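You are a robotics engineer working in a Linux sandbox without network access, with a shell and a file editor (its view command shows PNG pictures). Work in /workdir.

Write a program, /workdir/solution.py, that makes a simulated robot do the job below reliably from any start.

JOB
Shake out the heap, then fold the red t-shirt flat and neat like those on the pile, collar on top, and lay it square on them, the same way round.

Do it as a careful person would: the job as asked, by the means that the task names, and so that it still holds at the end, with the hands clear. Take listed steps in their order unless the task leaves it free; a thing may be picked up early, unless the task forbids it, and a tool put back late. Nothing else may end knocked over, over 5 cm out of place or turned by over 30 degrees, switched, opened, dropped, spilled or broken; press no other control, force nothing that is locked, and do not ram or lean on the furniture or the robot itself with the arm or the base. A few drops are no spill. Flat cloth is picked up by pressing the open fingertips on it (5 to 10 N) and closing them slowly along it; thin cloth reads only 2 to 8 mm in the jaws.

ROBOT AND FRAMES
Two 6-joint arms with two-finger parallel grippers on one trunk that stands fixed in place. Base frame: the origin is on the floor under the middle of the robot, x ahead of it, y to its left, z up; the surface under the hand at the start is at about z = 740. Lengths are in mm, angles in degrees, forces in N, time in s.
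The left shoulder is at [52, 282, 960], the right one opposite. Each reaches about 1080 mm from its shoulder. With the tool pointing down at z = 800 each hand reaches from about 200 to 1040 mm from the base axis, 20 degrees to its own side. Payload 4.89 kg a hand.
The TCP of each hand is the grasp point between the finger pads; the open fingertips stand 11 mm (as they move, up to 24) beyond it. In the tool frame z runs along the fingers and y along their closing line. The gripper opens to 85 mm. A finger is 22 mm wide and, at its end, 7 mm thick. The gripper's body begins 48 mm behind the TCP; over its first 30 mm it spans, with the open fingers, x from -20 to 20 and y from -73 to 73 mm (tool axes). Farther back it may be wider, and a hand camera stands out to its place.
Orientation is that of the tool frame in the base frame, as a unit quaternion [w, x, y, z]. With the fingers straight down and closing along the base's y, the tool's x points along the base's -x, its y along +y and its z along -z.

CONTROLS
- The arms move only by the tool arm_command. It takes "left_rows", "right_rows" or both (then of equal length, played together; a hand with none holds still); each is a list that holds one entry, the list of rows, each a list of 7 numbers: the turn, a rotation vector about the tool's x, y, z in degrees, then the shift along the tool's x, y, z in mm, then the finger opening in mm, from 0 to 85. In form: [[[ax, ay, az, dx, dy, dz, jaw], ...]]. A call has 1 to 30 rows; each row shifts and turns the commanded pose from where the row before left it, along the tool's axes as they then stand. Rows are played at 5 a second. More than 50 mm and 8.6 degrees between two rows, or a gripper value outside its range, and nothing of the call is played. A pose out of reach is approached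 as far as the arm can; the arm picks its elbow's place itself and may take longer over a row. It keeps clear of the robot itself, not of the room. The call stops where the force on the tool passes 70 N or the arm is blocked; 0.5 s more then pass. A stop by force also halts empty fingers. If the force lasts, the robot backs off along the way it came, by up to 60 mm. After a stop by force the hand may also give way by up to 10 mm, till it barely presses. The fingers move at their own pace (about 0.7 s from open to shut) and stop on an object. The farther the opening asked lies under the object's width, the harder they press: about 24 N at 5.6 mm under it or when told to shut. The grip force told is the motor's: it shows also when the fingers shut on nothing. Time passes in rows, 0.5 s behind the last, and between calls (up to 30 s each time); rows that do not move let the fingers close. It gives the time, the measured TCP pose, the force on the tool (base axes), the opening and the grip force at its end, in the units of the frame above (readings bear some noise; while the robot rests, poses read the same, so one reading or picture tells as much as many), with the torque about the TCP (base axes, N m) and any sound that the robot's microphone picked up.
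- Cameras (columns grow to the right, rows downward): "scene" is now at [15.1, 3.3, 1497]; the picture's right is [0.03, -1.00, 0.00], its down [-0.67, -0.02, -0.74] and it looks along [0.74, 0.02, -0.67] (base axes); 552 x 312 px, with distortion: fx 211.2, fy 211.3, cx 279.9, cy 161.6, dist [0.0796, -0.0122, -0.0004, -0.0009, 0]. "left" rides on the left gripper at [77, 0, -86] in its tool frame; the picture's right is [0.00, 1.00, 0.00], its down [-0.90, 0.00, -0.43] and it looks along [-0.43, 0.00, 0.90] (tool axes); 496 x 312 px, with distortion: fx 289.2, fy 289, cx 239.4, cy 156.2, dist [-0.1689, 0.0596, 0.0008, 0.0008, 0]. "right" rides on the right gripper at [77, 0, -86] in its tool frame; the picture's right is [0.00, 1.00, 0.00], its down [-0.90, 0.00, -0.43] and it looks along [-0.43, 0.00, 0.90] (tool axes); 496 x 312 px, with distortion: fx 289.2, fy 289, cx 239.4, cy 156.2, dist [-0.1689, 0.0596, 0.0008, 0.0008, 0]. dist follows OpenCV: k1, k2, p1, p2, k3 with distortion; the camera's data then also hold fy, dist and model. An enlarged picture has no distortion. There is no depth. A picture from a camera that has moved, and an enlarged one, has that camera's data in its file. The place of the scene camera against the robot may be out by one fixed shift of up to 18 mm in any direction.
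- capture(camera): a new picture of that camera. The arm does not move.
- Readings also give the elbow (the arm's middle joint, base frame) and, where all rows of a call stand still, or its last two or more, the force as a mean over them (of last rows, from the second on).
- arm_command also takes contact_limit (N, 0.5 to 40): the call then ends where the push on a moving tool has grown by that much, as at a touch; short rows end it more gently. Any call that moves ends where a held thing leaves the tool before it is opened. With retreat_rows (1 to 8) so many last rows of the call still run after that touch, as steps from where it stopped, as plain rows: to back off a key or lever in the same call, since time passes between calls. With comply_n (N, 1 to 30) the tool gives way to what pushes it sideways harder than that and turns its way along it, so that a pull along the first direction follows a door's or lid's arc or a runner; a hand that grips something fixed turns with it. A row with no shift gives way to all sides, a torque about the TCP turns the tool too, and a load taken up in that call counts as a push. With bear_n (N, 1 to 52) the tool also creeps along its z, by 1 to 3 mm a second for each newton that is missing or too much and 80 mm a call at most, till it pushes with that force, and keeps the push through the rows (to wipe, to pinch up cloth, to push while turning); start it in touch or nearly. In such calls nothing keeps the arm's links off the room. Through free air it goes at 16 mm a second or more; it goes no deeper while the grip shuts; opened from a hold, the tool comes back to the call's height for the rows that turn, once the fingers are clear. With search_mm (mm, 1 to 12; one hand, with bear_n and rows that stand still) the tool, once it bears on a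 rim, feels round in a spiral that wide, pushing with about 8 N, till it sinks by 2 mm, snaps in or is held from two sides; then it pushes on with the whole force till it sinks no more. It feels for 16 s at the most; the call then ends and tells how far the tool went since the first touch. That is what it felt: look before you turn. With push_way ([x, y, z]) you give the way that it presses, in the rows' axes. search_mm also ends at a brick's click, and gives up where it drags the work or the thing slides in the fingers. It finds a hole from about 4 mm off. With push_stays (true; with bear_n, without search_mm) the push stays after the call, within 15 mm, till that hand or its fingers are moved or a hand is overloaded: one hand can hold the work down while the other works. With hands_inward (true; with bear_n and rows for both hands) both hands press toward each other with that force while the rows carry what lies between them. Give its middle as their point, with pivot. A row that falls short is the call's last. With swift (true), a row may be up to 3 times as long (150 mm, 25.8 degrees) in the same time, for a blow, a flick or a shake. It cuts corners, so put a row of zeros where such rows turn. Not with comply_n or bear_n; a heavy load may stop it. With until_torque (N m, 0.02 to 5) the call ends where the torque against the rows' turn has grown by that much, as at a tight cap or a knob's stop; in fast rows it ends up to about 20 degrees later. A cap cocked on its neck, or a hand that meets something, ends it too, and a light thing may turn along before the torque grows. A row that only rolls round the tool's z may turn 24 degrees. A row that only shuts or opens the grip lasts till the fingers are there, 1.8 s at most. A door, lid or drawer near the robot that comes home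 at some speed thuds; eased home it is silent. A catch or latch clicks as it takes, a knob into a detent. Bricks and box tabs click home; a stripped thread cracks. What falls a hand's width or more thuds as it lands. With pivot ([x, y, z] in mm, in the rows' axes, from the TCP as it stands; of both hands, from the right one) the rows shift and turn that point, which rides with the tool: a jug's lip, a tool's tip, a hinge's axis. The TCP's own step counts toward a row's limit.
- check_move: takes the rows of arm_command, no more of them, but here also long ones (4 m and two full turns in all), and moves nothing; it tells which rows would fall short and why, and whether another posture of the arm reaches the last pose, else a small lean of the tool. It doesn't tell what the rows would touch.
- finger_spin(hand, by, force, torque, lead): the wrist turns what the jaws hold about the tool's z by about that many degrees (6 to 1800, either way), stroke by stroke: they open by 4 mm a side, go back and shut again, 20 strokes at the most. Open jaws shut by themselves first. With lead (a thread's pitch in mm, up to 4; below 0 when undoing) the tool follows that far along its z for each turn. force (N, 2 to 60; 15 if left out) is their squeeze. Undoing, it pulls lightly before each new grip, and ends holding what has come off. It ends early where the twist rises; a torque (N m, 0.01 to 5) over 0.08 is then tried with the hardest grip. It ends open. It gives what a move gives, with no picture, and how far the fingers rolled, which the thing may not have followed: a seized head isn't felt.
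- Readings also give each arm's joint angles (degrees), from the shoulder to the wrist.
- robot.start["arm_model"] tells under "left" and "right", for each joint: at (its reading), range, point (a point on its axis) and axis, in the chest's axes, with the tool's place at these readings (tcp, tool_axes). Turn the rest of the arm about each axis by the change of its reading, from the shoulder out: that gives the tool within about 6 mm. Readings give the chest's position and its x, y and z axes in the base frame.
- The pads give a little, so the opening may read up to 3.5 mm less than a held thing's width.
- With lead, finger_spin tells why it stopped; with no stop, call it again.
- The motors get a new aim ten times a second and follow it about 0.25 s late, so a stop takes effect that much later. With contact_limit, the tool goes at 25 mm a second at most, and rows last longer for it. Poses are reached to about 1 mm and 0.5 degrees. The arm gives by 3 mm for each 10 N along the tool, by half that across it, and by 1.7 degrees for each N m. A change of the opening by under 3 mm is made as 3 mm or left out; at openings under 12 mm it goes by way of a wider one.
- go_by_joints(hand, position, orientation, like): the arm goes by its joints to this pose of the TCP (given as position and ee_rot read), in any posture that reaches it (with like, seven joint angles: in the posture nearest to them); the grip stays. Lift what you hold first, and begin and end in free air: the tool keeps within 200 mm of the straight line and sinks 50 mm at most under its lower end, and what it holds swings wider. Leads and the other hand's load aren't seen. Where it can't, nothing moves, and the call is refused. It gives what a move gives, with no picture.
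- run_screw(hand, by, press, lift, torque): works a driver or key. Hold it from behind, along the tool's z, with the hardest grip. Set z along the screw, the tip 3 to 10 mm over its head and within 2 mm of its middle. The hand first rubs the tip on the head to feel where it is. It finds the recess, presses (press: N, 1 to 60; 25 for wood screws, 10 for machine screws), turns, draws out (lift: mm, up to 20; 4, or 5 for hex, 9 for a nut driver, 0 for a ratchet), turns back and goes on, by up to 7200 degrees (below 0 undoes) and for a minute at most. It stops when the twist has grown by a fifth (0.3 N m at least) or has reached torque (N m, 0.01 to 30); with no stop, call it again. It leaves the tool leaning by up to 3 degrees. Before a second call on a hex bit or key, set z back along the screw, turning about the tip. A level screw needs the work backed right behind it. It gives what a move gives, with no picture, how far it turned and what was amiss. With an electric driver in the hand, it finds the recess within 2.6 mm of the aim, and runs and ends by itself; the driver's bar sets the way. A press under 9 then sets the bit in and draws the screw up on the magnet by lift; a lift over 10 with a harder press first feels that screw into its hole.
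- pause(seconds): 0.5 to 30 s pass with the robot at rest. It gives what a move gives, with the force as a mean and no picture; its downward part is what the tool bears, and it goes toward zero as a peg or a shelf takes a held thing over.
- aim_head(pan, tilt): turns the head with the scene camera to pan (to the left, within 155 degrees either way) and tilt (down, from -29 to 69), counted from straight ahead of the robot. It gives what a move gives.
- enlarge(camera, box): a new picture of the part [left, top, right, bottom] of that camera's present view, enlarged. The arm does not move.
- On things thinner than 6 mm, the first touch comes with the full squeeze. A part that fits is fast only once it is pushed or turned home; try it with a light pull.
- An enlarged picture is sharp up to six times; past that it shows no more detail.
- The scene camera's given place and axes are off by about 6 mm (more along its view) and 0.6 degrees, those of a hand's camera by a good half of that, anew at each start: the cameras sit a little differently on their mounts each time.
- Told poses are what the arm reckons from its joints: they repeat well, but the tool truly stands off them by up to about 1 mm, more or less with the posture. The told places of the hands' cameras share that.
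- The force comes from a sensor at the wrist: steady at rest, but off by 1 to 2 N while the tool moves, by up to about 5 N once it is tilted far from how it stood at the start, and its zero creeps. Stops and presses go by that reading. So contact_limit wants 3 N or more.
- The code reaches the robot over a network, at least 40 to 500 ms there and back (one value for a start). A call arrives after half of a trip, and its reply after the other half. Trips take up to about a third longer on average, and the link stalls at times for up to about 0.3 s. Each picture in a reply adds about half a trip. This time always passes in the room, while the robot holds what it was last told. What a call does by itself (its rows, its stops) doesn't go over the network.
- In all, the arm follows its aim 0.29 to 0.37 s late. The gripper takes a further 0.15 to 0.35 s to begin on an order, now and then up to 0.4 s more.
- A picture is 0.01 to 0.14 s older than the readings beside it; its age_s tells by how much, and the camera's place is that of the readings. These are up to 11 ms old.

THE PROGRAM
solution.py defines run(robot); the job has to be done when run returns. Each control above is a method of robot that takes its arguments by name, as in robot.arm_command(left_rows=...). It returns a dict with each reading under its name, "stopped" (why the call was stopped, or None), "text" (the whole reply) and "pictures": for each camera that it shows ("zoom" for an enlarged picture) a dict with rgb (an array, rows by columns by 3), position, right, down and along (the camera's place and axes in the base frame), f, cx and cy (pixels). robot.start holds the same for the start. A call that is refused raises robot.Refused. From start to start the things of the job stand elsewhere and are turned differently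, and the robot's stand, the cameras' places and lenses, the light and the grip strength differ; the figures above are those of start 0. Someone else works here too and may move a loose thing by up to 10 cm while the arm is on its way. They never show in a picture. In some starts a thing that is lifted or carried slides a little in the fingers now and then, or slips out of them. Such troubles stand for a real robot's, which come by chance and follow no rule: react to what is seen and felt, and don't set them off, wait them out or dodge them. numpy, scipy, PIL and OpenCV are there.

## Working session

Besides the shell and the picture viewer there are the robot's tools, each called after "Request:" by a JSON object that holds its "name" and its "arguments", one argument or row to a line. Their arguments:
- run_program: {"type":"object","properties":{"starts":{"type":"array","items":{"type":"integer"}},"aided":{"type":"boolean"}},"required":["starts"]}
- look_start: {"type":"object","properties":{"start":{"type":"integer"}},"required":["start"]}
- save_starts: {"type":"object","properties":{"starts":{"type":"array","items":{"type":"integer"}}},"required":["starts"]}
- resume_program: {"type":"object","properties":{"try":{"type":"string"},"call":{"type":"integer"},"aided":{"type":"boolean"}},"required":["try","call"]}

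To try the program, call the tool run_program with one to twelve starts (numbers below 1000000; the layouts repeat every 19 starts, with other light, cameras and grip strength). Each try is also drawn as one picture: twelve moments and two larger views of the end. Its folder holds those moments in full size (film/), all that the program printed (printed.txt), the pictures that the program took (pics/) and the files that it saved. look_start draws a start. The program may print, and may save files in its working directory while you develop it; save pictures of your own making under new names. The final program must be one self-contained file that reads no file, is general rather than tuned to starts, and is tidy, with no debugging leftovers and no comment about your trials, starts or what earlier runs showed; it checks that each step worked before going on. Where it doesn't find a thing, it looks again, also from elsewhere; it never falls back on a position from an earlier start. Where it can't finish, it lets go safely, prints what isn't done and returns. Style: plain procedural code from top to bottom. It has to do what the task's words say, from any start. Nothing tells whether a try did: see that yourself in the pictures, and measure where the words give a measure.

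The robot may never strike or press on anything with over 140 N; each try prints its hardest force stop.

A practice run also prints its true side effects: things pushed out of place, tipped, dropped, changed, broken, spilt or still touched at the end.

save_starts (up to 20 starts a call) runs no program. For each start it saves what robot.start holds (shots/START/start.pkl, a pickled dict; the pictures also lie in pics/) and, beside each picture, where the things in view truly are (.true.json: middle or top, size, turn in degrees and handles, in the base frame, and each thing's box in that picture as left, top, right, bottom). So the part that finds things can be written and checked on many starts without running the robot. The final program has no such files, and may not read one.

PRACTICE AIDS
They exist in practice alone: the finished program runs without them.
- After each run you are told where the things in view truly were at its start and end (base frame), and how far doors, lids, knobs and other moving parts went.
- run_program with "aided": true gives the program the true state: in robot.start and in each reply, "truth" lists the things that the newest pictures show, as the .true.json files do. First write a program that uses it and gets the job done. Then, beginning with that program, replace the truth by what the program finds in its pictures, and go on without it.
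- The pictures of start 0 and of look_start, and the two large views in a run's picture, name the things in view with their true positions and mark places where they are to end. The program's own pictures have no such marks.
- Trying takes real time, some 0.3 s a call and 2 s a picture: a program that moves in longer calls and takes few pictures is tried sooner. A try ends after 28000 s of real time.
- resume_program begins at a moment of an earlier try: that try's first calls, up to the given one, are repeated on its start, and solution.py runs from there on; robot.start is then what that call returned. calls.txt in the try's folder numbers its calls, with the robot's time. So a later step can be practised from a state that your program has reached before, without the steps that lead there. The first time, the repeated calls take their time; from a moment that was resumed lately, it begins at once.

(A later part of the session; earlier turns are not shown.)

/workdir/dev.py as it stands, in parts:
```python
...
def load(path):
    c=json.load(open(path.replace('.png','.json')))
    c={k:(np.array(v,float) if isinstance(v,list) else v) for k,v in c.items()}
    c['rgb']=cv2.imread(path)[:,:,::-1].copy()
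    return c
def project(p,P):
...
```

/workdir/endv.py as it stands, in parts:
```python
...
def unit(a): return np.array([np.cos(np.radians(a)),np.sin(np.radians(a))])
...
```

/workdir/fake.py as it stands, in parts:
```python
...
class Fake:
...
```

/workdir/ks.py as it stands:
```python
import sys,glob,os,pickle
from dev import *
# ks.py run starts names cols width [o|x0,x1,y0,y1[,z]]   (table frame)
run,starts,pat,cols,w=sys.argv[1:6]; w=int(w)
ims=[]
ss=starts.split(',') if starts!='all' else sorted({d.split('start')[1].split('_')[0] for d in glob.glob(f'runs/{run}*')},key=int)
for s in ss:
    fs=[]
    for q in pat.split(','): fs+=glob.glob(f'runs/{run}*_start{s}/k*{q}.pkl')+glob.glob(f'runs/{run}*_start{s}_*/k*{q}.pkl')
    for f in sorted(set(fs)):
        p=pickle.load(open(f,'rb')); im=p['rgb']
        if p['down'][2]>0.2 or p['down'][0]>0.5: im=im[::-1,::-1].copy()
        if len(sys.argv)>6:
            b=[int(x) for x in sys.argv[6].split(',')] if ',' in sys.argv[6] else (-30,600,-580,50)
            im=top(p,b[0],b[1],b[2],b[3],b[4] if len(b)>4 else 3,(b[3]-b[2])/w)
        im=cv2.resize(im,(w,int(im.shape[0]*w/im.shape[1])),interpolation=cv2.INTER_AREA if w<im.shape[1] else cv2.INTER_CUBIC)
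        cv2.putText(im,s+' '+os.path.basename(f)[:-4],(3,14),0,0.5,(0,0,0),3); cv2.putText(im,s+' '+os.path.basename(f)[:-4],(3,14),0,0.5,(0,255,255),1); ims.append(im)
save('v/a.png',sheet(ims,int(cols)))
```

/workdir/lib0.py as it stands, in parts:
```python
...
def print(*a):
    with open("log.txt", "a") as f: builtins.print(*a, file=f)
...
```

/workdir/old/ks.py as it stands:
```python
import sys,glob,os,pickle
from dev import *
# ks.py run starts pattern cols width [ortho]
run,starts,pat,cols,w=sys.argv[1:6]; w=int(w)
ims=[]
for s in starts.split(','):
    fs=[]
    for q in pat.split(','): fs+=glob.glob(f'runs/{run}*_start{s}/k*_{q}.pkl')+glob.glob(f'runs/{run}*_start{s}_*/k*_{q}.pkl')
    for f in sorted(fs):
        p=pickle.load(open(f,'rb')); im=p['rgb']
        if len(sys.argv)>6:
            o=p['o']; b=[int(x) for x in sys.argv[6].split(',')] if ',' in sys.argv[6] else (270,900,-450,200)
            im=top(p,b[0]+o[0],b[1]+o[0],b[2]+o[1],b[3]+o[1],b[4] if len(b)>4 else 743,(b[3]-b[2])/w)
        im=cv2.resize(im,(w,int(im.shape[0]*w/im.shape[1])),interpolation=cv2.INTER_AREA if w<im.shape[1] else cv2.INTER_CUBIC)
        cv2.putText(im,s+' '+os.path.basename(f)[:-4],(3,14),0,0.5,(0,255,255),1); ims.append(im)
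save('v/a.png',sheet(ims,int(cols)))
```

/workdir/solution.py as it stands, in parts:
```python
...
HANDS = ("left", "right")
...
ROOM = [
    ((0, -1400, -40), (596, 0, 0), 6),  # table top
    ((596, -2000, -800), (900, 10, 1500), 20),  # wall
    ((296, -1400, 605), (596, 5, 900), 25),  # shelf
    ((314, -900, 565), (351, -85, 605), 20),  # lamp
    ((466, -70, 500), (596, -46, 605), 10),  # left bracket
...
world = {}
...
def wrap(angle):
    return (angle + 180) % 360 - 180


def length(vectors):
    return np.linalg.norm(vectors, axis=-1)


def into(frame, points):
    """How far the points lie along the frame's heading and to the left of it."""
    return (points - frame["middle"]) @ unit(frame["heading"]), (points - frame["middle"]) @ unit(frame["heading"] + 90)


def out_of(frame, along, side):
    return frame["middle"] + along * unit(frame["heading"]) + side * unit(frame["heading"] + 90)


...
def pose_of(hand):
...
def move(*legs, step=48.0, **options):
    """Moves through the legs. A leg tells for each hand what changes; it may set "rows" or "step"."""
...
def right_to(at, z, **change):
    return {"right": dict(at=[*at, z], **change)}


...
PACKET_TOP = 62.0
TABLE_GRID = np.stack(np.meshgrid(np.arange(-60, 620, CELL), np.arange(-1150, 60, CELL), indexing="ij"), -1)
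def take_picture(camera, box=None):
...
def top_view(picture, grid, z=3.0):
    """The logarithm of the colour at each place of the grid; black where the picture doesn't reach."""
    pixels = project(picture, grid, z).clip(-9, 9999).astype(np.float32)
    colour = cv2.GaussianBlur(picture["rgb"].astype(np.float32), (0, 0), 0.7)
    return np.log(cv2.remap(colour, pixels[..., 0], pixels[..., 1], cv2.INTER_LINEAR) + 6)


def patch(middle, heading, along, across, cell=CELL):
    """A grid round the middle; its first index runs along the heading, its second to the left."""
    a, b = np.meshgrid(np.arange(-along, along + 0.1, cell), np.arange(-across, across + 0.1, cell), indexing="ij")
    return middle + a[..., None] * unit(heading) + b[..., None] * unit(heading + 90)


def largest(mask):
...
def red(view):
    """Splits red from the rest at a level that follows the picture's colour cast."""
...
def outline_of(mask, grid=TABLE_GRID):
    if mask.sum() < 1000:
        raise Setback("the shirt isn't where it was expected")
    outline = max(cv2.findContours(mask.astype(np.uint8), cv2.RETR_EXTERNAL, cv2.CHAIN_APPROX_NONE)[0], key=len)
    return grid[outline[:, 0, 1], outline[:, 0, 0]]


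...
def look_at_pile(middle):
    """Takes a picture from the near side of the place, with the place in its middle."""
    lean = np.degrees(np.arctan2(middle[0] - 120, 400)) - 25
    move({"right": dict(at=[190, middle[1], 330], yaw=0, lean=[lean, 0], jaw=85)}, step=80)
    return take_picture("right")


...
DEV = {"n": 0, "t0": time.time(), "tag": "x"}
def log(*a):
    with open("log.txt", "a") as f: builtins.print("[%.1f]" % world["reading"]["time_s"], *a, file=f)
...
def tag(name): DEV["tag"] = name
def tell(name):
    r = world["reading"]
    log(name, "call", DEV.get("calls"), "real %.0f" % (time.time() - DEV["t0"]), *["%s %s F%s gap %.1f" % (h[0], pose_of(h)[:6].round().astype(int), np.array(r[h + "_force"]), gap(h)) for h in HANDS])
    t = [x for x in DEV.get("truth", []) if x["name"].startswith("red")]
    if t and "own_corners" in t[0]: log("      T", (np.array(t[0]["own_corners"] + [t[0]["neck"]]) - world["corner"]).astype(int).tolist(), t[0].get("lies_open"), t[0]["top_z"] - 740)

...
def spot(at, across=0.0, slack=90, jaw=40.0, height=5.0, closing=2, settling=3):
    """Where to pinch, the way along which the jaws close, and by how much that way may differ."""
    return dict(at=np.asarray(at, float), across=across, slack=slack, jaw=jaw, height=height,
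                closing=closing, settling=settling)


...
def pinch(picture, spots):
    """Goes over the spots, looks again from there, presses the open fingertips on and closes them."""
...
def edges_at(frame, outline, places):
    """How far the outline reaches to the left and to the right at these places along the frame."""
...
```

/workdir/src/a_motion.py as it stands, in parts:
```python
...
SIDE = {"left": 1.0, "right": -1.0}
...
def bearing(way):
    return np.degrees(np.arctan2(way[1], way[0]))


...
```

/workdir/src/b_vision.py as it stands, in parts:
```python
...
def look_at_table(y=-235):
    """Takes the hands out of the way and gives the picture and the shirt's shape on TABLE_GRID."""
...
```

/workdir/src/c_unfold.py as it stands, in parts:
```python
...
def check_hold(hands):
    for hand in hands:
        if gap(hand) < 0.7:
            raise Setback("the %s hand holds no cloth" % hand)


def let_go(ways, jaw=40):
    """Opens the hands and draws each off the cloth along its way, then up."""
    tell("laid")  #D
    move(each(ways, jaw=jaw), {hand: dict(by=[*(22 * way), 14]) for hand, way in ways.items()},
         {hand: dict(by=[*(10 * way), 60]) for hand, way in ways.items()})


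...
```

View /workdir/v/a.png

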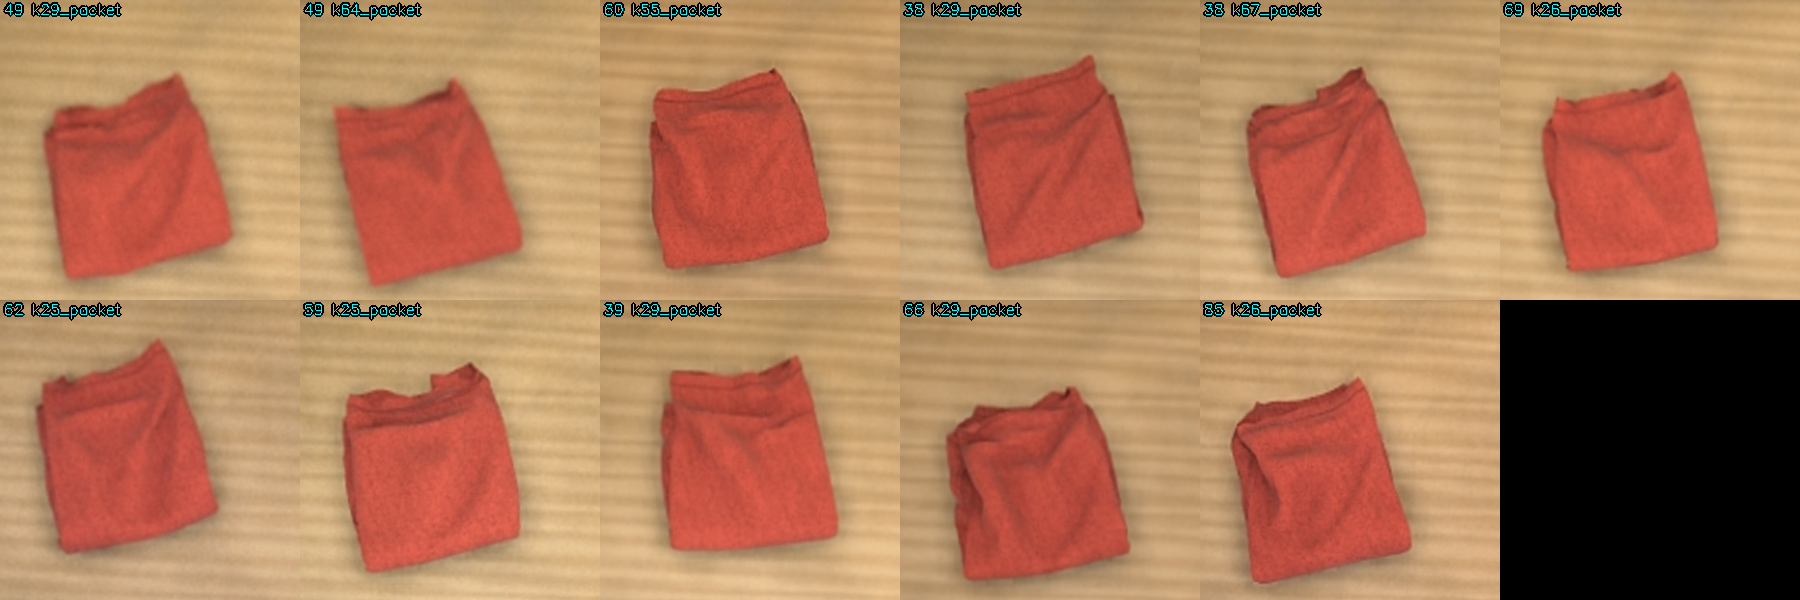

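```bash
cd /workdir && sed -n 88,112p runs/019_start49/calls.txt | cut -c1-160; grep -v "  T " runs/019_start49/log.txt | sed -n '/strip/,/on pile/p' | head -24 | cut -c1-220; python - <<'E'
import pickle
f,z,s=pickle.load(open('runs/019_start49/shade16.pkl','rb')); print(f)
E
cat build.py; cat fake.py | head -80
```

```text
88 197.1 s arm_command
89 199.1 s arm_command
90 201.4 s arm_command
91 201.7 s capture
92 204.5 s arm_command
93 204.7 s capture
94 205.1 s capture
95 206.7 s arm_command
96 213.9 s arm_command
97 218.7 s arm_command
98 221.1 s arm_command
99 224.0 s arm_command
100 224.2 s capture
101 227.4 s arm_command
102 227.7 s capture
103 230.8 s arm_command
104 231.0 s capture
105 233.6 s arm_command
106 233.8 s capture
107 235.4 s arm_command
108 239.0 s arm_command
109 245.8 s arm_command
110 250.0 s arm_command
111 254.2 s arm_command
112 257.2 s arm_command
[201.4] strip call 91 real 1277 l [ 80 121 230 -80   0   0] F[-0.2 -0.4 -0.3] gap 85.3 r [ 151 -234  501    0  -12    0] F[-0.7 -0.2  0.6] gap 85.3
[201.4]   edges [[87.0, 90.0, 95.0, 97.0, 96.0, 93.0, 88.0, 80.0], [101.0, 103.0, 103.0, 106.0, 105.0, 104.0, 101.0, 95.0]]
[201.4]   half left 80 -427
[201.4]   half right 95 -424
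[204.5]   shift [2. 8.] 0.006
[204.5]   shift [6. 6.] 0.011
[213.9] pinched call 96 real 1355 l [  29 -213    6  -80    3  -18] F[1.  0.5 7.3] gap 3.7 r [  58 -331    3  101    0    0] F[-0.5  0.3  6. ] gap 4.1
[218.7] laid call 97 real 1401 l [ 411 -140   14  -80   17  -11] F[-0.5 -1.2  1.7] gap 3.1 r [ 439 -261   15  101  -10   -2] F[-0.5  0.   1.2] gap 4.1
[224.0] halved call 100 real 1432 l [ 79 120 229 -80   0   0] F[ 0.8 -0.5 -0.7] gap 85.3 r [ 150 -235  500    0  -12    0] F[ 0.  -0.8  0.4] gap 84.7
[224.0]   packet -223 -4 [[92.0, 92.0, 88.0, 88.0], [110.0, 108.0, 103.0, 98.0]] faults [27.  4.  6.]
[227.4] pile {'middle': array([ 259.4, -719.4]), 'heading': np.float64(-4.002103956446263), 'length': np.float64(213.39239221385793), 'width': np.float64(170.59354178723544)}
[233.6]   shift [8. 4.] 0.003
[239.0] pinched call 108 real 1496 l [ 80 119 230 -80   0   0] F[ 0.3 -0.2 -0.1] gap 85.3 r [ 261 -235    3  100    0    0] F[-1.9 -0.3  6.3] gap 4.4
[239.0]   variant 34
[254.2] laid call 111 real 1694 l [ 80 119 230 -80   0   0] F[-0.5 -0.2 -0.3] gap 85.3 r [ 167 -711   72  -94   44   -3] F[-0.1  1.  -1.8] gap 4.4
[266.6] smoothed call 116 real 1812 l [ 80 119 230 -80   0   0] F[0.7 0.5 0.3] gap 85.3 r [ 296 -722   61   -4    0    0] F[-0.1  0.   0.2] gap 85.3
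[269.4] end call 119 real 1833 l [ 80 119 230 -80   0   0] F[1.  0.3 0.4] gap 85.3 r [ 190 -720  332    0   -5    0] F[-0.4  0.5  0.2] gap 85.3
[269.4]   on pile [[19.0, 45.0], [-1.0, 17.0], [-23.0, -15.0]] [3. 7.]
[497.8] strip call 222 real 3738 l [ 80 120 230 -79   0   0] F[ 0.5 -0.1  0.4] gap 84.7 r [ 149 -234  501    0  -12    0] F[-0.1 -0.7 -0.2] gap 85.3
[497.8]   edges [[79.0, 80.0, 80.0, 85.0, 87.0, 85.0, 83.0, 82.0], [93.0, 98.0, 100.0, 103.0, 101.0, 101.0, 96.0, 88.0]]
[497.8]   half left 82 -421
[497.8]   half right 88 -426
[501.5]   shift [2. 8.] 0.014
[501.5]   shift [6. 6.] 0.014
{'middle': array([ 470.01160861, -185.72850561]), 'heading': np.float64(10.989200749809106)}
import sys,re
# build.py part... -> solution.py ; with "final" first, strips the lines marked #D and leaves the hooks out
args=sys.argv[1:]; final=args[0]=='final'
parts=['a_motion','b_vision']+([] if final else ['dbg'])+args[final:]
s=''.join(open(f'src/{p}.py').read() for p in parts)
if final: s=''.join(l for l in s.splitlines(True) if not l.rstrip().endswith('#D'))
open('solution.py','w').write(s)
compile(s,'solution.py','exec')
"""A kinematic stand-in for the robot: plays rows, takes no pictures of its own."""
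import numpy as np, pickle
from scipy.spatial.transform import Rotation as Rot
O={0:(0,0),1:(50,-250),2:(-50,50),3:(0,-150),4:(0,-150),5:(-50,-250),10:(-50,-250),6:(0,-300),7:(-50,-50),12:(-50,-50),13:(-50,-50),8:(0,-100),14:(0,-100),17:(0,-100),9:(-100,50),11:(50,-250),15:(0,0),16:(0,100),18:(0,0)}
class Fake:
    class Refused(Exception): pass
    def __init__(s,start):
        s.start=pickle.load(open(f'/workdir/shots/{start}/start.pkl','rb')); s.r={k:v for k,v in s.start.items()}; s.r['text']=''; s.r['stopped']=None; s.corner=np.array([300+O[start][0],150+O[start][1],740.])
    def arm_command(s,**k):
        for h in ('left','right'):
            if h+'_rows' not in k: continue
            rows=k[h+'_rows'][0]; assert 1<=len(rows)<=30
            w,x,y,z=s.r[h+'_ee_rot']; R=Rot.from_quat([x,y,z,w]); p=np.array(s.r[h+'_position'],float); m=3 if k.get('swift') else 1
            for r in rows:
                assert np.linalg.norm(r[:3])<=8.6*m and np.linalg.norm(r[3:6])<=50*m and 0<=r[6]<=85,r
                p=p+R.apply(r[3:6]); R=R*Rot.from_rotvec(r[:3],degrees=True)
            x,y,z,w=R.as_quat(); s.r=dict(s.r); s.r[h+'_ee_rot']=[w,x,y,z]; s.r[h+'_position']=list(p); s.r[h+'_finger_gap']=max(rows[-1][6],3.0)
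        s.r['time_s']+=len(rows)*0.2+0.7
        return s.r
    def capture(s,camera): return dict(s.r,pictures={camera:s.start['pictures'][camera]})
    def enlarge(s,camera,box): return dict(s.r,pictures={'zoom':s.start['pictures'][camera]})
import cv2
def poly_flat(c,h,pts):
    a=np.array([np.cos(np.radians(h)),np.sin(np.radians(h))]); l=np.array([-a[1],a[0]])
    return np.array([np.array(c)-v*a+u*l for u,v in pts])
def sym(half): return half+[(-u,v) for u,v in half[::-1]]
N=[(0,8),(18,7),(40,0),(47,0),(56,8),(90,21)]
H0=N+[(133,40),(225,105),(185,185),(157,175),(157,435),(0,435)]
H1=N+[(133,40),(225,105),(185,185),(157,175),(90,435),(0,435)]
H2=N+[(90,435),(0,435)]
def two(l,r): return l+[(-u,v) for u,v in r[::-1]]
PACK=sym(N[:-1]+[(86,20),(86,218),(0,218)]); LAID=sym(N[:-1]+[(68,14),(86,218),(0,218)])
class Scripted(Fake):
    def __init__(s,start,pile=(290,-660,0)):
        super().__init__(start); s.corner=s.corner+[4,-10,0]; s.stage=0; s.pile=pile; C=(470,-182)
        s.shapes=[np.array([(425,-185),(470,-230),(590,-200),(590,-30),(470,-60),(440,-130),(460,-150)]),
          np.array([(290,-40),(150,-150),(70,-450),(230,-330)]),
          np.array([(70,-30),(60,-470),(270,-380),(368,-385),(362,-170),(200,-70)]),
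          poly_flat((-40,-250),180,sym([(0,90),(230,90),(160,190),(157,420),(0,420)]))-[160,0]*0 if 0 else poly_flat((-40,-250),180,sym([(0,90),(230,90),(160,190),(157,420),(0,420)]))]
        s.shapes+=[poly_flat(C,11,two(l,r)) for l,r in ((H0,H0),(H0,H1),(H1,H1),(H1,H2),(H2,H2))]+[poly_flat(C,11,PACK)]+[np.array([(0,0),(1,1),(0,1)])]*9
    def arm_command(s,**k):
        was=[s.r[h+'_finger_gap'] for h in('left','right')]; r=super().arm_command(**k)
        if any(w<5 and r[h+'_finger_gap']>10 for w,h in zip(was,('left','right'))): s.stage+=1
        return r
    def aim_head(s,**k): return s.r
    def enlarge(s,camera,box): return dict(s.r,pictures={'zoom':s.capture(camera)['pictures'][camera]})
    def capture(s,camera):
        if camera=='scene': return super().capture(camera)
        w,x,y,z=s.r[camera+'_ee_rot']; R=Rot.from_quat([x,y,z,w])
        p=dict(position=s.r[camera+'_position']+R.apply([77,0,-86]),right=R.apply([0,1,0]),down=R.apply([-0.9026,0,-0.4305]),along=R.apply([-0.4305,0,0.9026]),f=270.,cx=240.,cy=156.)
        u,v=np.meshgrid(np.arange(496),np.arange(312)); d=p['along']+((u-240)/270)[...,None]*p['right']+((v-156)/270)[...,None]*p['down']
        im=np.full((312,496,3),120,np.uint8)
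        def paint(poly,z,col):
            q=(p['position']+d*((740+z-p['position'][2])/np.minimum(d[...,2],-1e-3))[...,None]-s.corner)[...,:2]
            m=np.zeros((1600,1600),np.uint8); cv2.fillPoly(m,[np.round(np.array(poly)+[500,1300]).astype(np.int32)],1)
            k=np.clip(q+[500,1300],0,1599).astype(int); im[m[k[...,1],k[...,0]]>0]=col
        paint([(0,0),(596,0),(596,-1200),(0,-1200)],0,(225,185,130)); paint(s.shapes[min(s.stage,len(s.shapes)-1)],3,(220,95,80))
        h=s.pile[2]; paint(poly_flat(np.array(s.pile[:2])+116*np.array([np.cos(np.radians(h)),np.sin(np.radians(h))]),h,PACK),44,(70,110,170))
        if s.stage>9: paint(poly_flat(np.array(s.pile[:2])+116*np.array([np.cos(np.radians(h)),np.sin(np.radians(h))]),h,LAID),62,(220,95,80))
        return dict(s.r,pictures={camera:dict(p,rgb=im)})
```

```bash
cd /workdir && mkdir -p old/019 && cp src/*.py old/019/ && cat > src/e_exp.py <<'E'


def resume(robot, corner):
    corner = np.array(corner, float)
    chest = (np.array([-200, -520, 0]) - corner, np.array([120, 520, 950]) - corner, 0)
    world.update(robot=robot, reading=robot.start, corner=corner, boxes=ROOM + [chest],
                 jaw={h: 85.0 if robot.start[h + "_finger_gap"] > 12 else 0.0 for h in HANDS})


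def snap(at, half=230):
    tag("s")
    p = DEV["leftpic"]
    uv = project(p, np.array(at[:2], float), at[2]); r = half * p["f"] / length(np.array(at) - p["position"])
    take_picture("left", np.clip([uv[0] - r, uv[1] - r * .75, uv[0] + r, uv[1] + r * .75], 0, [495, 311, 495, 311]))


def watch():
    move({"left": dict(at=[200, 60, 200], yaw=-90, lean=[0, -50])}, step=80)
    tag("w"); DEV["leftpic"] = take_picture("left")


def end_look(pile):
    tag("end")
    picture = look_at_pile(pile["middle"])
    places = np.linspace(pile["length"] / 2 - 48, 35 - pile["length"] / 2, 3)
    grid = patch(pile["middle"], pile["heading"], 200, 180)
    outline = outline_of(largest(red(top_view(picture, grid, PACKET_TOP))), grid)
    edges = edges_at(pile, outline, places) - pile["width"] / 2
    along = into(pile, outline)[0]
    tell("end"); log("  on pile", edges.round().tolist(), (np.array([along.max(), -along.min()]) - pile["length"] / 2).round())


def corner_carry(picture, outline, frame, pile, sign, jaw, inset, lean, slant):
    h = frame["heading"]
    along, side = into(frame, outline)
    k = (sign * side - along).argmax()
    out = h + 180 - sign * slant
    back = unit(out)
    tip = outline[k]
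    log("  corner", tip, along[k], side[k])
    pinch(picture, {"right": spot(tip - inset * back, out, 0, jaw, 12, 3)})
    start = pose_of("right")
    final = pile["heading"] + sign * slant
    ahead = unit(final)
    turn = wrap(final - out)
    end = out_of(pile, -pile["length"] / 2 + 4, -sign * (pile["width"] / 2 - 2)) + 14 * ahead
    legs = [right_to(start[:2] - 10 * back, 60, lean=0.3 * lean * back),
            right_to(start[:2] - 30 * back, 150, lean=0.7 * lean * back), right_to(start[:2] - 20 * back, 240, lean=lean * back),
            right_to([200, -330], 310)]
    move(*legs, step=40)
    snap([200, -330, 180])
    behind = end + 250 * ahead
    legs = []
    for part in (0.33, 0.67, 1.0):
        legs.append(right_to(np.array([200, -330]) + (behind - [200, -330]) * [part ** 2, part], 310 - 15 * part ** 2, yaw=start[3] + turn * part,
                             lean=lean * unit(out + turn * part)))
    move(*legs, step=40)
    snap([*behind, 170])
    move(right_to(end + 190 * ahead, 245), right_to(end + 80 * ahead, 150), step=25)
    snap([*pile["middle"], 100])
    move(right_to(end + 25 * ahead, 95, lean=38 * ahead), right_to(end, 70, lean=44 * ahead), step=25)
    tell("laid")
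    snap([*pile["middle"], 80])
    move({"right": dict(jaw=45)}, {"right": dict(by=[*(-22 * ahead), 14], lean=38 * ahead)},
         {"right": dict(by=[*(-10 * ahead), 60], lean=18 * ahead)})


def run(robot):
    resume(robot, [350, -116, 740])
    pile = dict(middle=np.array([259.4, -719.4]), heading=-4.0, length=213.4, width=170.6)
    log("pile", {k: (v if k == "middle" else float(v)) for k, v in pile.items()})
    frame = dict(middle=np.array([474.0, -185.0]), heading=13.0)
    tag("packet"); picture = take_picture("right")
    outline = outline_of(largest(red(top_view(picture, TABLE_GRID, 10))))
    watch()
    name, *values = VARIANT.split()
    globals()[name](picture, outline, frame, pile, *map(float, values))
    end_look(pile)
E
cat > exp.sh <<'E'
#!/bin/bash
python build.py c_unfold d_fold e_exp && printf '\nVARIANT = "%s"\n' "$1" >> solution.py
E
cat > ev.sh <<'E'
#!/bin/bash
# ev.sh run start : log + snaps + rectified end views
grep -v '  T ' runs/$1_start$2/log.txt | sed 's/l \[.*gap 8[45].. r/r/' | cut -c1-150; python ks.py $1 $2 _s 4 400; mv v/a.png v/b.png; S=0.75 python endv.py $1 0,1,2,3,4,5,6,7 4; python -c "
from dev import *
a,b=cv2.imread('v/b.png'),cv2.imread('v/a.png')
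w=max(a.shape[1],b.shape[1])
cv2.imwrite('v/a.png',np.vstack([np.pad(i,((0,0),(0,w-i.shape[1]),(0,0))) for i in (a,b)]))"
E
cat > dryx.py <<'E'
"""Kinematic dry run of the experiment in solution.py, from the last pose of a saved picture."""
import sys,os,pickle,numpy as np
sys.path.insert(0,'/workdir'); from fake import *
src=open('/workdir/solution.py').read(); os.makedirs('/tmp/dryx',exist_ok=True); os.chdir('/tmp/dryx')
if os.path.exists('log.txt'): os.remove('log.txt')
g={}; exec(compile(src,'solution.py','exec'),g)
p=pickle.load(open('/workdir/'+sys.argv[1],'rb'))
f=Fake(11)
for h,pose in p['poses'].items():
    R=g['orientation'](pose)[0]; x,y,z,w=R.as_quat()
    f.r[h+'_ee_rot']=[w,x,y,z]; f.r[h+'_position']=list(pose[:3]+p['corner']-24*R.apply([0,0,1]))
f.start=f.r
pic=dict(p,position=p['position']+p['corner'])
f.capture=lambda camera: dict(f.r,pictures={camera:pic})
f.enlarge=lambda camera,box: dict(f.r,pictures={'zoom':pic})
g['shift_between']=lambda *a: np.zeros(2); g['end_look']=lambda pile:None
try: g['run'](f)
finally: print(open('log.txt').read())
E
./exp.sh "corner_carry 1 50 18 28 38" && python dryx.py runs/019_start49/k29_packet.pkl | cut -c1-200
```

```text
[0.0] pile {'middle': array([ 259.4, -719.4]), 'heading': -4.0, 'length': 213.4, 'width': 170.6}
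[1.5]   corner [ 228. -142.] -230.02214060038168 97.23587215435592
[6.8] pinched call 7 real 0 l [200  60 200 -90   0 -50] F[0. 0. 0.] gap 85.0 r [ 244 -150    8   65    0    0] F[0. 0. 0.] gap 3.0
[19.6] laid call 14 real 0 l [200  60 200 -90   0 -50] F[0. 0. 0.] gap 85.0 r [ 163 -788   70  -56   36   25] F[0. 0. 0.] gap 3.0
```

Request:
{"name": "resume_program", "arguments": {
  "try": "019_start49",
  "call": 100,
  "aided": true
}}

```text
start 49: the program ran to its end; ended at 255 s after 18 calls; force stops 0; side effects: none; picture: runs/020_start49/film.png
truly, at the start (base frame, mm): red t-shirt middle [776.0, -238.0, 772.0], its own corners (two of the hem, then the upper outer ends) [[745.0, -165.0, 741.0], [777.0, -230.0, 741.0], [699.0, -317.0, 741.0], [830.0, -160.0, 741.0]], the middle of its top edge [782.0, -324.0, 745.0], 21% lying open; light switch rocker middle [934.0, -300.0, 1193.0], turned to 7.0 degrees (shut -7.0, open 7.0); door middle [864.0, 349.0, 999.0], turned to 0.0 degrees (shut 0.0, open 100.0)
truly, at the end (base frame, mm): red t-shirt middle [595.0, -808.0, 800.0], its own corners (two of the hem, then the upper outer ends) [[676.0, -726.0, 754.0], [671.0, -855.0, 805.0], [577.0, -803.0, 823.0], [614.0, -704.0, 744.0]], the middle of its top edge [703.0, -819.0, 791.0], 28% lying open; folded blue t-shirt middle [617.0, -830.0, 779.0], turned -95.0 degrees; folded yellow t-shirt middle [627.0, -833.0, 758.0], turned -98.0 degrees; white laundry board middle [623.0, -826.0, 744.0], turned -97.0 degrees
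truly, parts that move: light switch rocker turns from -7 (shut) to 7 (open) degrees: 7 at the start, 7 to 7 on the way, 7 at the end; door turns from 0 (shut) to 100 (open) degrees: 0 at the start, 0 to 0 on the way, 0 at the end
```

```bash
cd /workdir && ./ev.sh 020 49
```

```text
[224.2] pile {'middle': array([ 259.4, -719.4]), 'heading': -4.0, 'length': 213.4, 'width': 170.6}
[226.5]   corner [ 226. -146.] -232.87068494732762 93.7882940039027
[229.0]   shift [4. 8.] 0.02
[234.8] pinched call 7 real 949 r [ 248 -146    7   65    1    0] F[-1.1 -0.3  6.9] gap 6.8
[234.8]   tight right 4 [ 211. -301.  298.   65.  -12.   34.    0.]
[249.7] laid call 14 real 1060 r [ 162 -787   69  -56   36   24] F[-0.7  1.6 -2. ] gap 6.5
[254.4] end call 18 real 1085 r [ 190 -719  330    0   -6    0] F[-0.2  0.  -0.3] gap 85.3
[254.4]   on pile [[47.0, -23.0], [57.0, -5.0], [-9.0, 9.0]] [-13.  15.]
```

View /workdir/v/a.png

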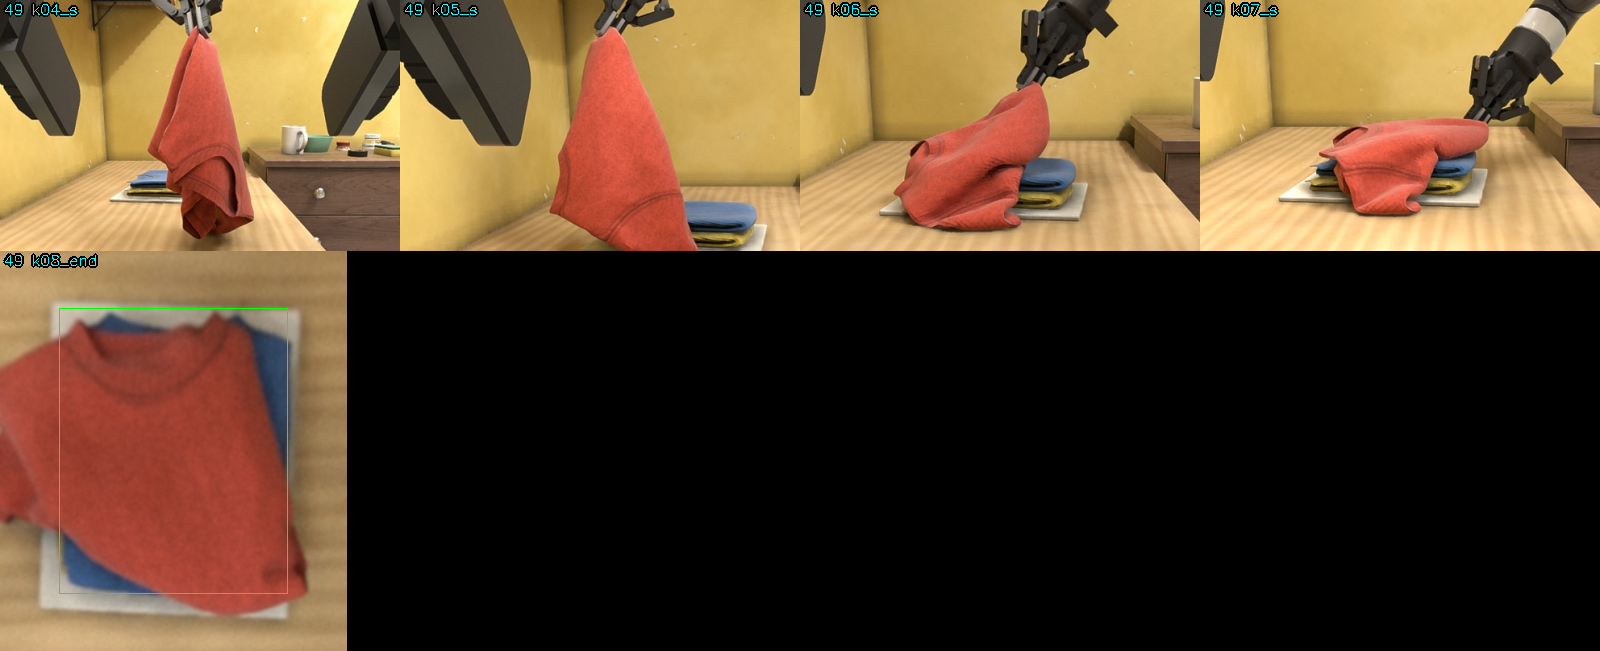

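```bash
cd /workdir && python - <<'E'
s=open('src/e_exp.py').read()
new='''
def middle_carry(picture, outline, frame, pile, jaw, inset, lean, step):
    along, side = into(frame, outline)
    edges = edges_at(frame, outline, along.min() + np.array([35, 70]))
    middle = (edges[:, 0] - edges[:, 1]).mean() / 2
    fold = along[np.abs(side - middle) < 15].min()
    pinch(picture, {"right": spot(out_of(frame, fold + inset, middle), frame["heading"], 0, jaw, 12, 3)})
    start, back = pose_of("right"), -unit(frame["heading"])
    turn = pile["heading"] - frame["heading"] - 180 * np.sign(start[3] - frame["heading"])
    aside, behind = np.array([150, start[1] - 40]), out_of(pile, 160, 0)
    here = lambda dz=-110: snap(pose_of("right")[:3] + [0, 0, dz], 200)
    move(right_to(start[:2] - 10 * back, 60, lean=0.3 * lean * back), right_to(start[:2] + 20 * back, 140, lean=0.7 * lean * back), step=step)
    here(-60)
    move(right_to(aside, 235, lean=lean * back), step=step)
    here()
    legs = []
    for part in (0.2, 0.4, 0.6, 0.8, 1.0):
        turned = turn * min(1, part / 0.8)
        legs.append(right_to(aside + (behind - aside) * [part ** 2, part], 268, yaw=start[3] + turned,
                             lean=-lean * unit(frame["heading"] + turned)))
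    move(*legs[:2], step=step); here()
    move(*legs[2:4], step=step); here()
    move(*legs[4:], step=step); here()
    end, ahead, last = 15 - (along.max() - fold) / 2, unit(pile["heading"]), 44
    move(right_to(out_of(pile, 170, 0), 215), right_to(out_of(pile, 70, 0), 200), step=25); here(-80)
    move(right_to(out_of(pile, end + 80, 0), 150), step=25); snap([*pile["middle"], 90], 200)
    move(right_to(out_of(pile, end + 25, 0), 95, lean=(lean + last) / 2 * ahead),
         right_to(out_of(pile, end, 0), 70, lean=last * ahead), step=25); snap([*pile["middle"], 90], 200)
    tell("laid")
    move({"right": dict(jaw=55)}, {"right": dict(by=[*(-22 * ahead), 14], lean=0.85 * last * ahead)},
         {"right": dict(by=[*(-10 * ahead), 60], lean=0.4 * last * ahead)})


def run(robot):'''
s=s.replace("\ndef run(robot):",new)
open('src/e_exp.py','w').write(s)
E
./exp.sh "middle_carry 56 12 34 40" && python dryx.py runs/019_start49/k29_packet.pkl | cut -c1-200
```

```text
[0.0] pile {'middle': array([ 259.4, -719.4]), 'heading': -4.0, 'length': 213.4, 'width': 170.6}
[7.0] pinched call 7 real 0 l [200  60 200 -90   0 -50] F[0. 0. 0.] gap 85.0 r [ 253 -240    7  103    0    0] F[0. 0. 0.] gap 3.0
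[25.2] laid call 23 real 0 l [200  60 200 -90   0 -50] F[0. 0. 0.] gap 85.0 r [ 169 -713   70  -94   44   -3] F[0. 0. 0.] gap 3.0
```

Request:
{"name": "resume_program", "arguments": {
  "try": "019_start49",
  "call": 100,
  "aided": true
}}

```text
start 49: the program ran to its end; ended at 264 s after 26 calls; force stops 0; side effects: none; picture: runs/021_start49/film.png
truly, at the start (base frame, mm): red t-shirt middle [776.0, -238.0, 772.0], its own corners (two of the hem, then the upper outer ends) [[745.0, -165.0, 741.0], [777.0, -230.0, 741.0], [699.0, -317.0, 741.0], [830.0, -160.0, 741.0]], the middle of its top edge [782.0, -324.0, 745.0], 21% lying open; light switch rocker middle [934.0, -300.0, 1193.0], turned to 7.0 degrees (shut -7.0, open 7.0); door middle [864.0, 349.0, 999.0], turned to 0.0 degrees (shut 0.0, open 100.0)
truly, at the end (base frame, mm): red t-shirt middle [625.0, -841.0, 809.0], its own corners (two of the hem, then the upper outer ends) [[713.0, -823.0, 793.0], [698.0, -854.0, 791.0], [714.0, -904.0, 795.0], [714.0, -811.0, 817.0]], the middle of its top edge [698.0, -845.0, 823.0], 24% lying open; folded blue t-shirt middle [617.0, -830.0, 779.0], turned -95.0 degrees; folded yellow t-shirt middle [627.0, -833.0, 758.0], turned -98.0 degrees; white laundry board middle [623.0, -826.0, 744.0], turned -97.0 degrees
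truly, parts that move: light switch rocker turns from -7 (shut) to 7 (open) degrees: 7 at the start, 7 to 7 on the way, 7 at the end; door turns from 0 (shut) to 100 (open) degrees: 0 at the start, 0 to 0 on the way, 0 at the end
```

```bash
cd /workdir && ./ev.sh 021 49
```

```text
[224.2] pile {'middle': array([ 259.4, -719.4]), 'heading': -4.0, 'length': 213.4, 'width': 170.6}
[229.4]   shift [8. 4.] 0.002
[235.4] pinched call 7 real 55 r [ 262 -235    3  103    1    0] F[-1.3  0.5  6.2] gap 4.4
[257.3] laid call 23 real 233 r [ 169 -713   70  -94   44   -3] F[ 0.2  1.7 -2.2] gap 4.4
[263.2] end call 26 real 251 r [ 191 -718  329    0   -6    0] F[-0.4 -0.3  0.4] gap 85.3
[263.2]   on pile [[-7.0, 27.0], [-7.0, 9.0], [-13.0, -17.0]] [17.  5.]
```

View /workdir/v/a.png

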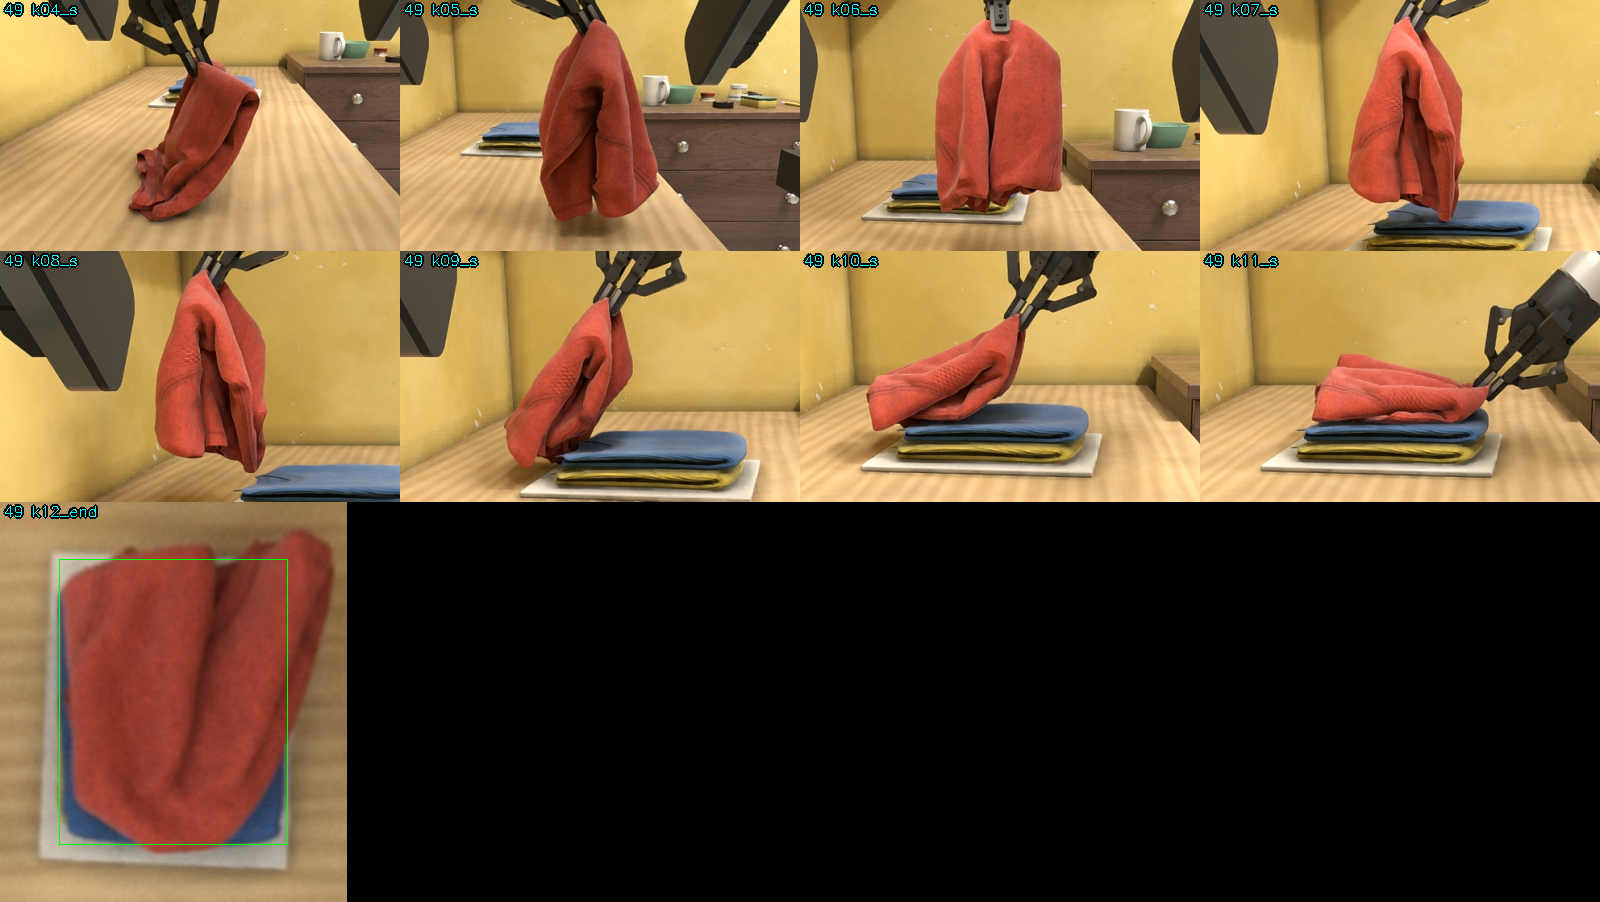

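```bash
cd /workdir && python - <<'E'
s=open('src/e_exp.py').read()
new='''
def turn_over(picture, outline, frame):
    along, side = into(frame, outline)
    edges = edges_at(frame, outline, along.min() + np.array([35, 70])).mean(0)
    spots = {}
    for hand, edge in zip(HANDS, edges):
        v = along[np.abs(side * SIDE[hand] - edge + 28) < 10].min() + 10
        spots[hand] = spot(out_of(frame, v, SIDE[hand] * (edge - 28)), frame["heading"], 0, 56, 12, 3)
    pinch(picture, spots)
    starts = {hand: pose_of(hand) for hand in HANDS}
    middle, span = (starts["left"][:2] + starts["right"][:2]) / 2, length((starts["left"] - starts["right"])[:2]) + 4

    def abreast(at, z, heading):
        return {hand: dict(at=[*(at + SIDE[hand] * span / 2 * unit(heading + 90)), z], yaw=starts[hand][3] + heading - frame["heading"],
                           lean=-SIDE[hand] * 12 * unit(heading + 90)) for hand in HANDS}

    h, way, end = frame["heading"], -35, np.array([330.0, -245.0])
    move(abreast(middle + 10 * unit(h), 60, h), abreast(middle, 150, h), abreast(middle - 30 * unit(h), 235, h),
         abreast(end - 270 * unit(way), 235, way), abreast(end - 250 * unit(way), 195, way), abreast(end - 160 * unit(way), 160, way),
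         abreast(end - 80 * unit(way), 105, way), abreast(end - 25 * unit(way), 50, way), abreast(end, 20, way), step=35)
    check_hold(HANDS)
    let_go({hand: unit(way) for hand in HANDS}, 50)
    return dict(middle=end - 215 * unit(way), heading=way + 180)


def tow(picture, outline, frame, pile, low, high, reach, lean, radius):
    frame = turn_over(picture, outline, frame)
    tag("end"); picture, shirt = look_at_table()
    outline = outline_of(largest(red(top_view(picture, TABLE_GRID, 10))))
    watch()
    along, side = into(frame, outline)
    edges = edges_at(frame, outline, along.min() + np.array([35, 70, 110, 160]))
    log("  turned", along.min(), along.max(), edges.T.round().tolist())
    middle = (edges[:2, 0] - edges[:2, 1]).mean() / 2
    fold = along[np.abs(side - middle) < 15].min()
    pinch(picture, {"right": spot(out_of(frame, fold + 10, middle), frame["heading"], 0, 56, 12, 3)})
    start, first = pose_of("right"), wrap(frame["heading"] + 180)
    here = lambda: snap(pose_of("right")[:3] + [-20, 30, -70], 200)
    end = 15 - pile["length"] / 2
    pivot = out_of(pile, end + 60 + reach, radius)
    wheel = start[:2] - (reach + 40) * unit(first)
    straight = bearing(pivot - wheel) + np.degrees(np.arcsin(radius / length(pivot - wheel)))

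    def towing(wheel, heading, z):
        return right_to(wheel + reach * unit(heading), z, yaw=start[3] + heading - first, lean=-lean * unit(heading))

    move(right_to(start[:2], 50), towing(wheel + 40 * unit(first), (first + straight) / 2, low), step=30); here()
    move(towing(wheel + 120 * unit(straight), straight, low), towing(pivot + radius * unit(straight + 90) - 90 * unit(straight), straight, low), step=35); here()
    headings = np.linspace(straight, pile["heading"] - 180, 7)
    legs = [towing(pivot + radius * unit(heading + 90), heading, high) for heading in headings]
    for k in (0, 1, 3, 5):
        move(*legs[k:k + (2 if k else 1)], step=35); here()
    move(right_to(out_of(pile, end + 20, 0), 100), right_to(out_of(pile, end, 0), 70), step=25); snap([*pile["middle"], 90], 200)
    tell("laid")
    let_go({"right": -unit(pile["heading"])}, 50)


def run(robot):'''
s=s.replace("\ndef run(robot):",new)
open('src/e_exp.py','w').write(s)
E
./exp.sh "tow 120 150 110 20 85" && python dryx.py runs/019_start49/k29_packet.pkl | cut -c1-200
```

```text
[0.0] pile {'middle': array([ 259.4, -719.4]), 'heading': -4.0, 'length': 213.4, 'width': 170.6}
[7.0] pinched call 8 real 0 l [ 236 -170   10  -77    3  -12] F[0. 0. 0.] gap 3.0 r [ 272 -310    7  103    0    0] F[0. 0. 0.] gap 3.0
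[14.6] laid call 10 real 0 l [ 373 -184   20 -125   11  -19] F[0. 0. 0.] gap 3.0 r [ 287 -306   20   55    7   10] F[0. 0. 0.] gap 3.0
[20.1]   turned -340.2529377162031 -72.3681185383651 [[17.0, 62.0, 103.0, 85.0], [81.0, 98.0, 147.0, 138.0]]
[25.6] pinched call 19 real 1 l [200  60 200 -90   0 -50] F[0. 0. 0.] gap 85.0 r [ 433 -286    7   55    0    0] F[0. 0. 0.] gap 3.0
[41.3] laid call 33 real 1 l [200  60 200 -90   0 -50] F[0. 0. 0.] gap 85.0 r [ 168 -713   70  -94   20   -1] F[0. 0. 0.] gap 3.0
[41.3] laid call 33 real 1 l [200  60 200 -90   0 -50] F[0. 0. 0.] gap 85.0 r [ 168 -713   70  -94   20   -1] F[0. 0. 0.] gap 3.0
```

```bash
cd /workdir && sed -i 's/tag("end"); picture, shirt = look_at_table()/tag("s"); picture, shirt = look_at_table()/' src/e_exp.py && ./exp.sh "tow 120 150 110 20 85"
```

```text
(no output)
```

Request:
{"name": "resume_program", "arguments": {
  "try": "019_start49",
  "call": 100,
  "aided": true
}}

```text
start 49: the program ran to its end; ended at 292 s after 36 calls; force stops 0; side effects: none; picture: runs/022_start49/film.png
truly, at the start (base frame, mm): red t-shirt middle [776.0, -238.0, 772.0], its own corners (two of the hem, then the upper outer ends) [[745.0, -165.0, 741.0], [777.0, -230.0, 741.0], [699.0, -317.0, 741.0], [830.0, -160.0, 741.0]], the middle of its top edge [782.0, -324.0, 745.0], 21% lying open; light switch rocker middle [934.0, -300.0, 1193.0], turned to 7.0 degrees (shut -7.0, open 7.0); door middle [864.0, 349.0, 999.0], turned to 0.0 degrees (shut 0.0, open 100.0)
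truly, at the end (base frame, mm): red t-shirt middle [609.0, -850.0, 804.0], its own corners (two of the hem, then the upper outer ends) [[703.0, -843.0, 806.0], [689.0, -893.0, 803.0], [619.0, -869.0, 816.0], [655.0, -839.0, 823.0]], the middle of its top edge [730.0, -873.0, 812.0], 27% lying open; folded blue t-shirt middle [617.0, -830.0, 779.0], turned -95.0 degrees; folded yellow t-shirt middle [627.0, -833.0, 758.0], turned -98.0 degrees; white laundry board middle [623.0, -826.0, 744.0], turned -97.0 degrees
truly, parts that move: light switch rocker turns from -7 (shut) to 7 (open) degrees: 7 at the start, 7 to 7 on the way, 7 at the end; door turns from 0 (shut) to 100 (open) degrees: 0 at the start, 0 to 0 on the way, 0 at the end
```

```bash
cd /workdir && ./ev.sh 022 49
```

```text
[224.2] pile {'middle': array([ 259.4, -719.4]), 'heading': -4.0, 'length': 213.4, 'width': 170.6}
[230.1]   shift [2. 8.] 0.008
[230.1]   shift [6. 6.] 0.017
[237.5] pinched call 8 real 73 l [ 239 -165    8  -77    3  -12] F[0.5 0.  7.1] gap 8.2 r [ 278 -305    8  103    0    0] F[0.2 0.8 8.5] gap 8.2
[245.5] laid call 10 real 159 l [ 372 -183   15 -125   10  -19] F[-0.6 -0.9  2.4] gap 7.1 r [ 286 -306   17   56    7   10] F[-0.7  1.9  1.4] gap 7.5
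[253.6]   turned -250.64416427424 -13.708671910533205 [[100.0, 99.0, 100.0, 108.0], [101.0, 96.0, 95.0, 92.0]]
[256.1]   shift [4. 2.] 0.014
[266.2] pinched call 19 real 257 r [ 354 -255    3   55    0    0] F[-0.9 -0.1  7.2] gap 6.1
[286.3] laid call 33 real 411 r [ 169 -713   70  -94   20   -1] F[-0.1  1.3 -1.3] gap 4.4
[286.3] laid call 33 real 411 r [ 169 -713   70  -94   20   -1] F[-0.1  1.3 -1.3] gap 4.4
[291.7] end call 36 real 430 r [ 191 -720  330    0   -6    0] F[-0.1  0.  -0.6] gap 85.3
[291.7]   on pile [[-25.0, 31.0], [-13.0, 27.0], [-7.0, 11.0]] [21. -1.]
```

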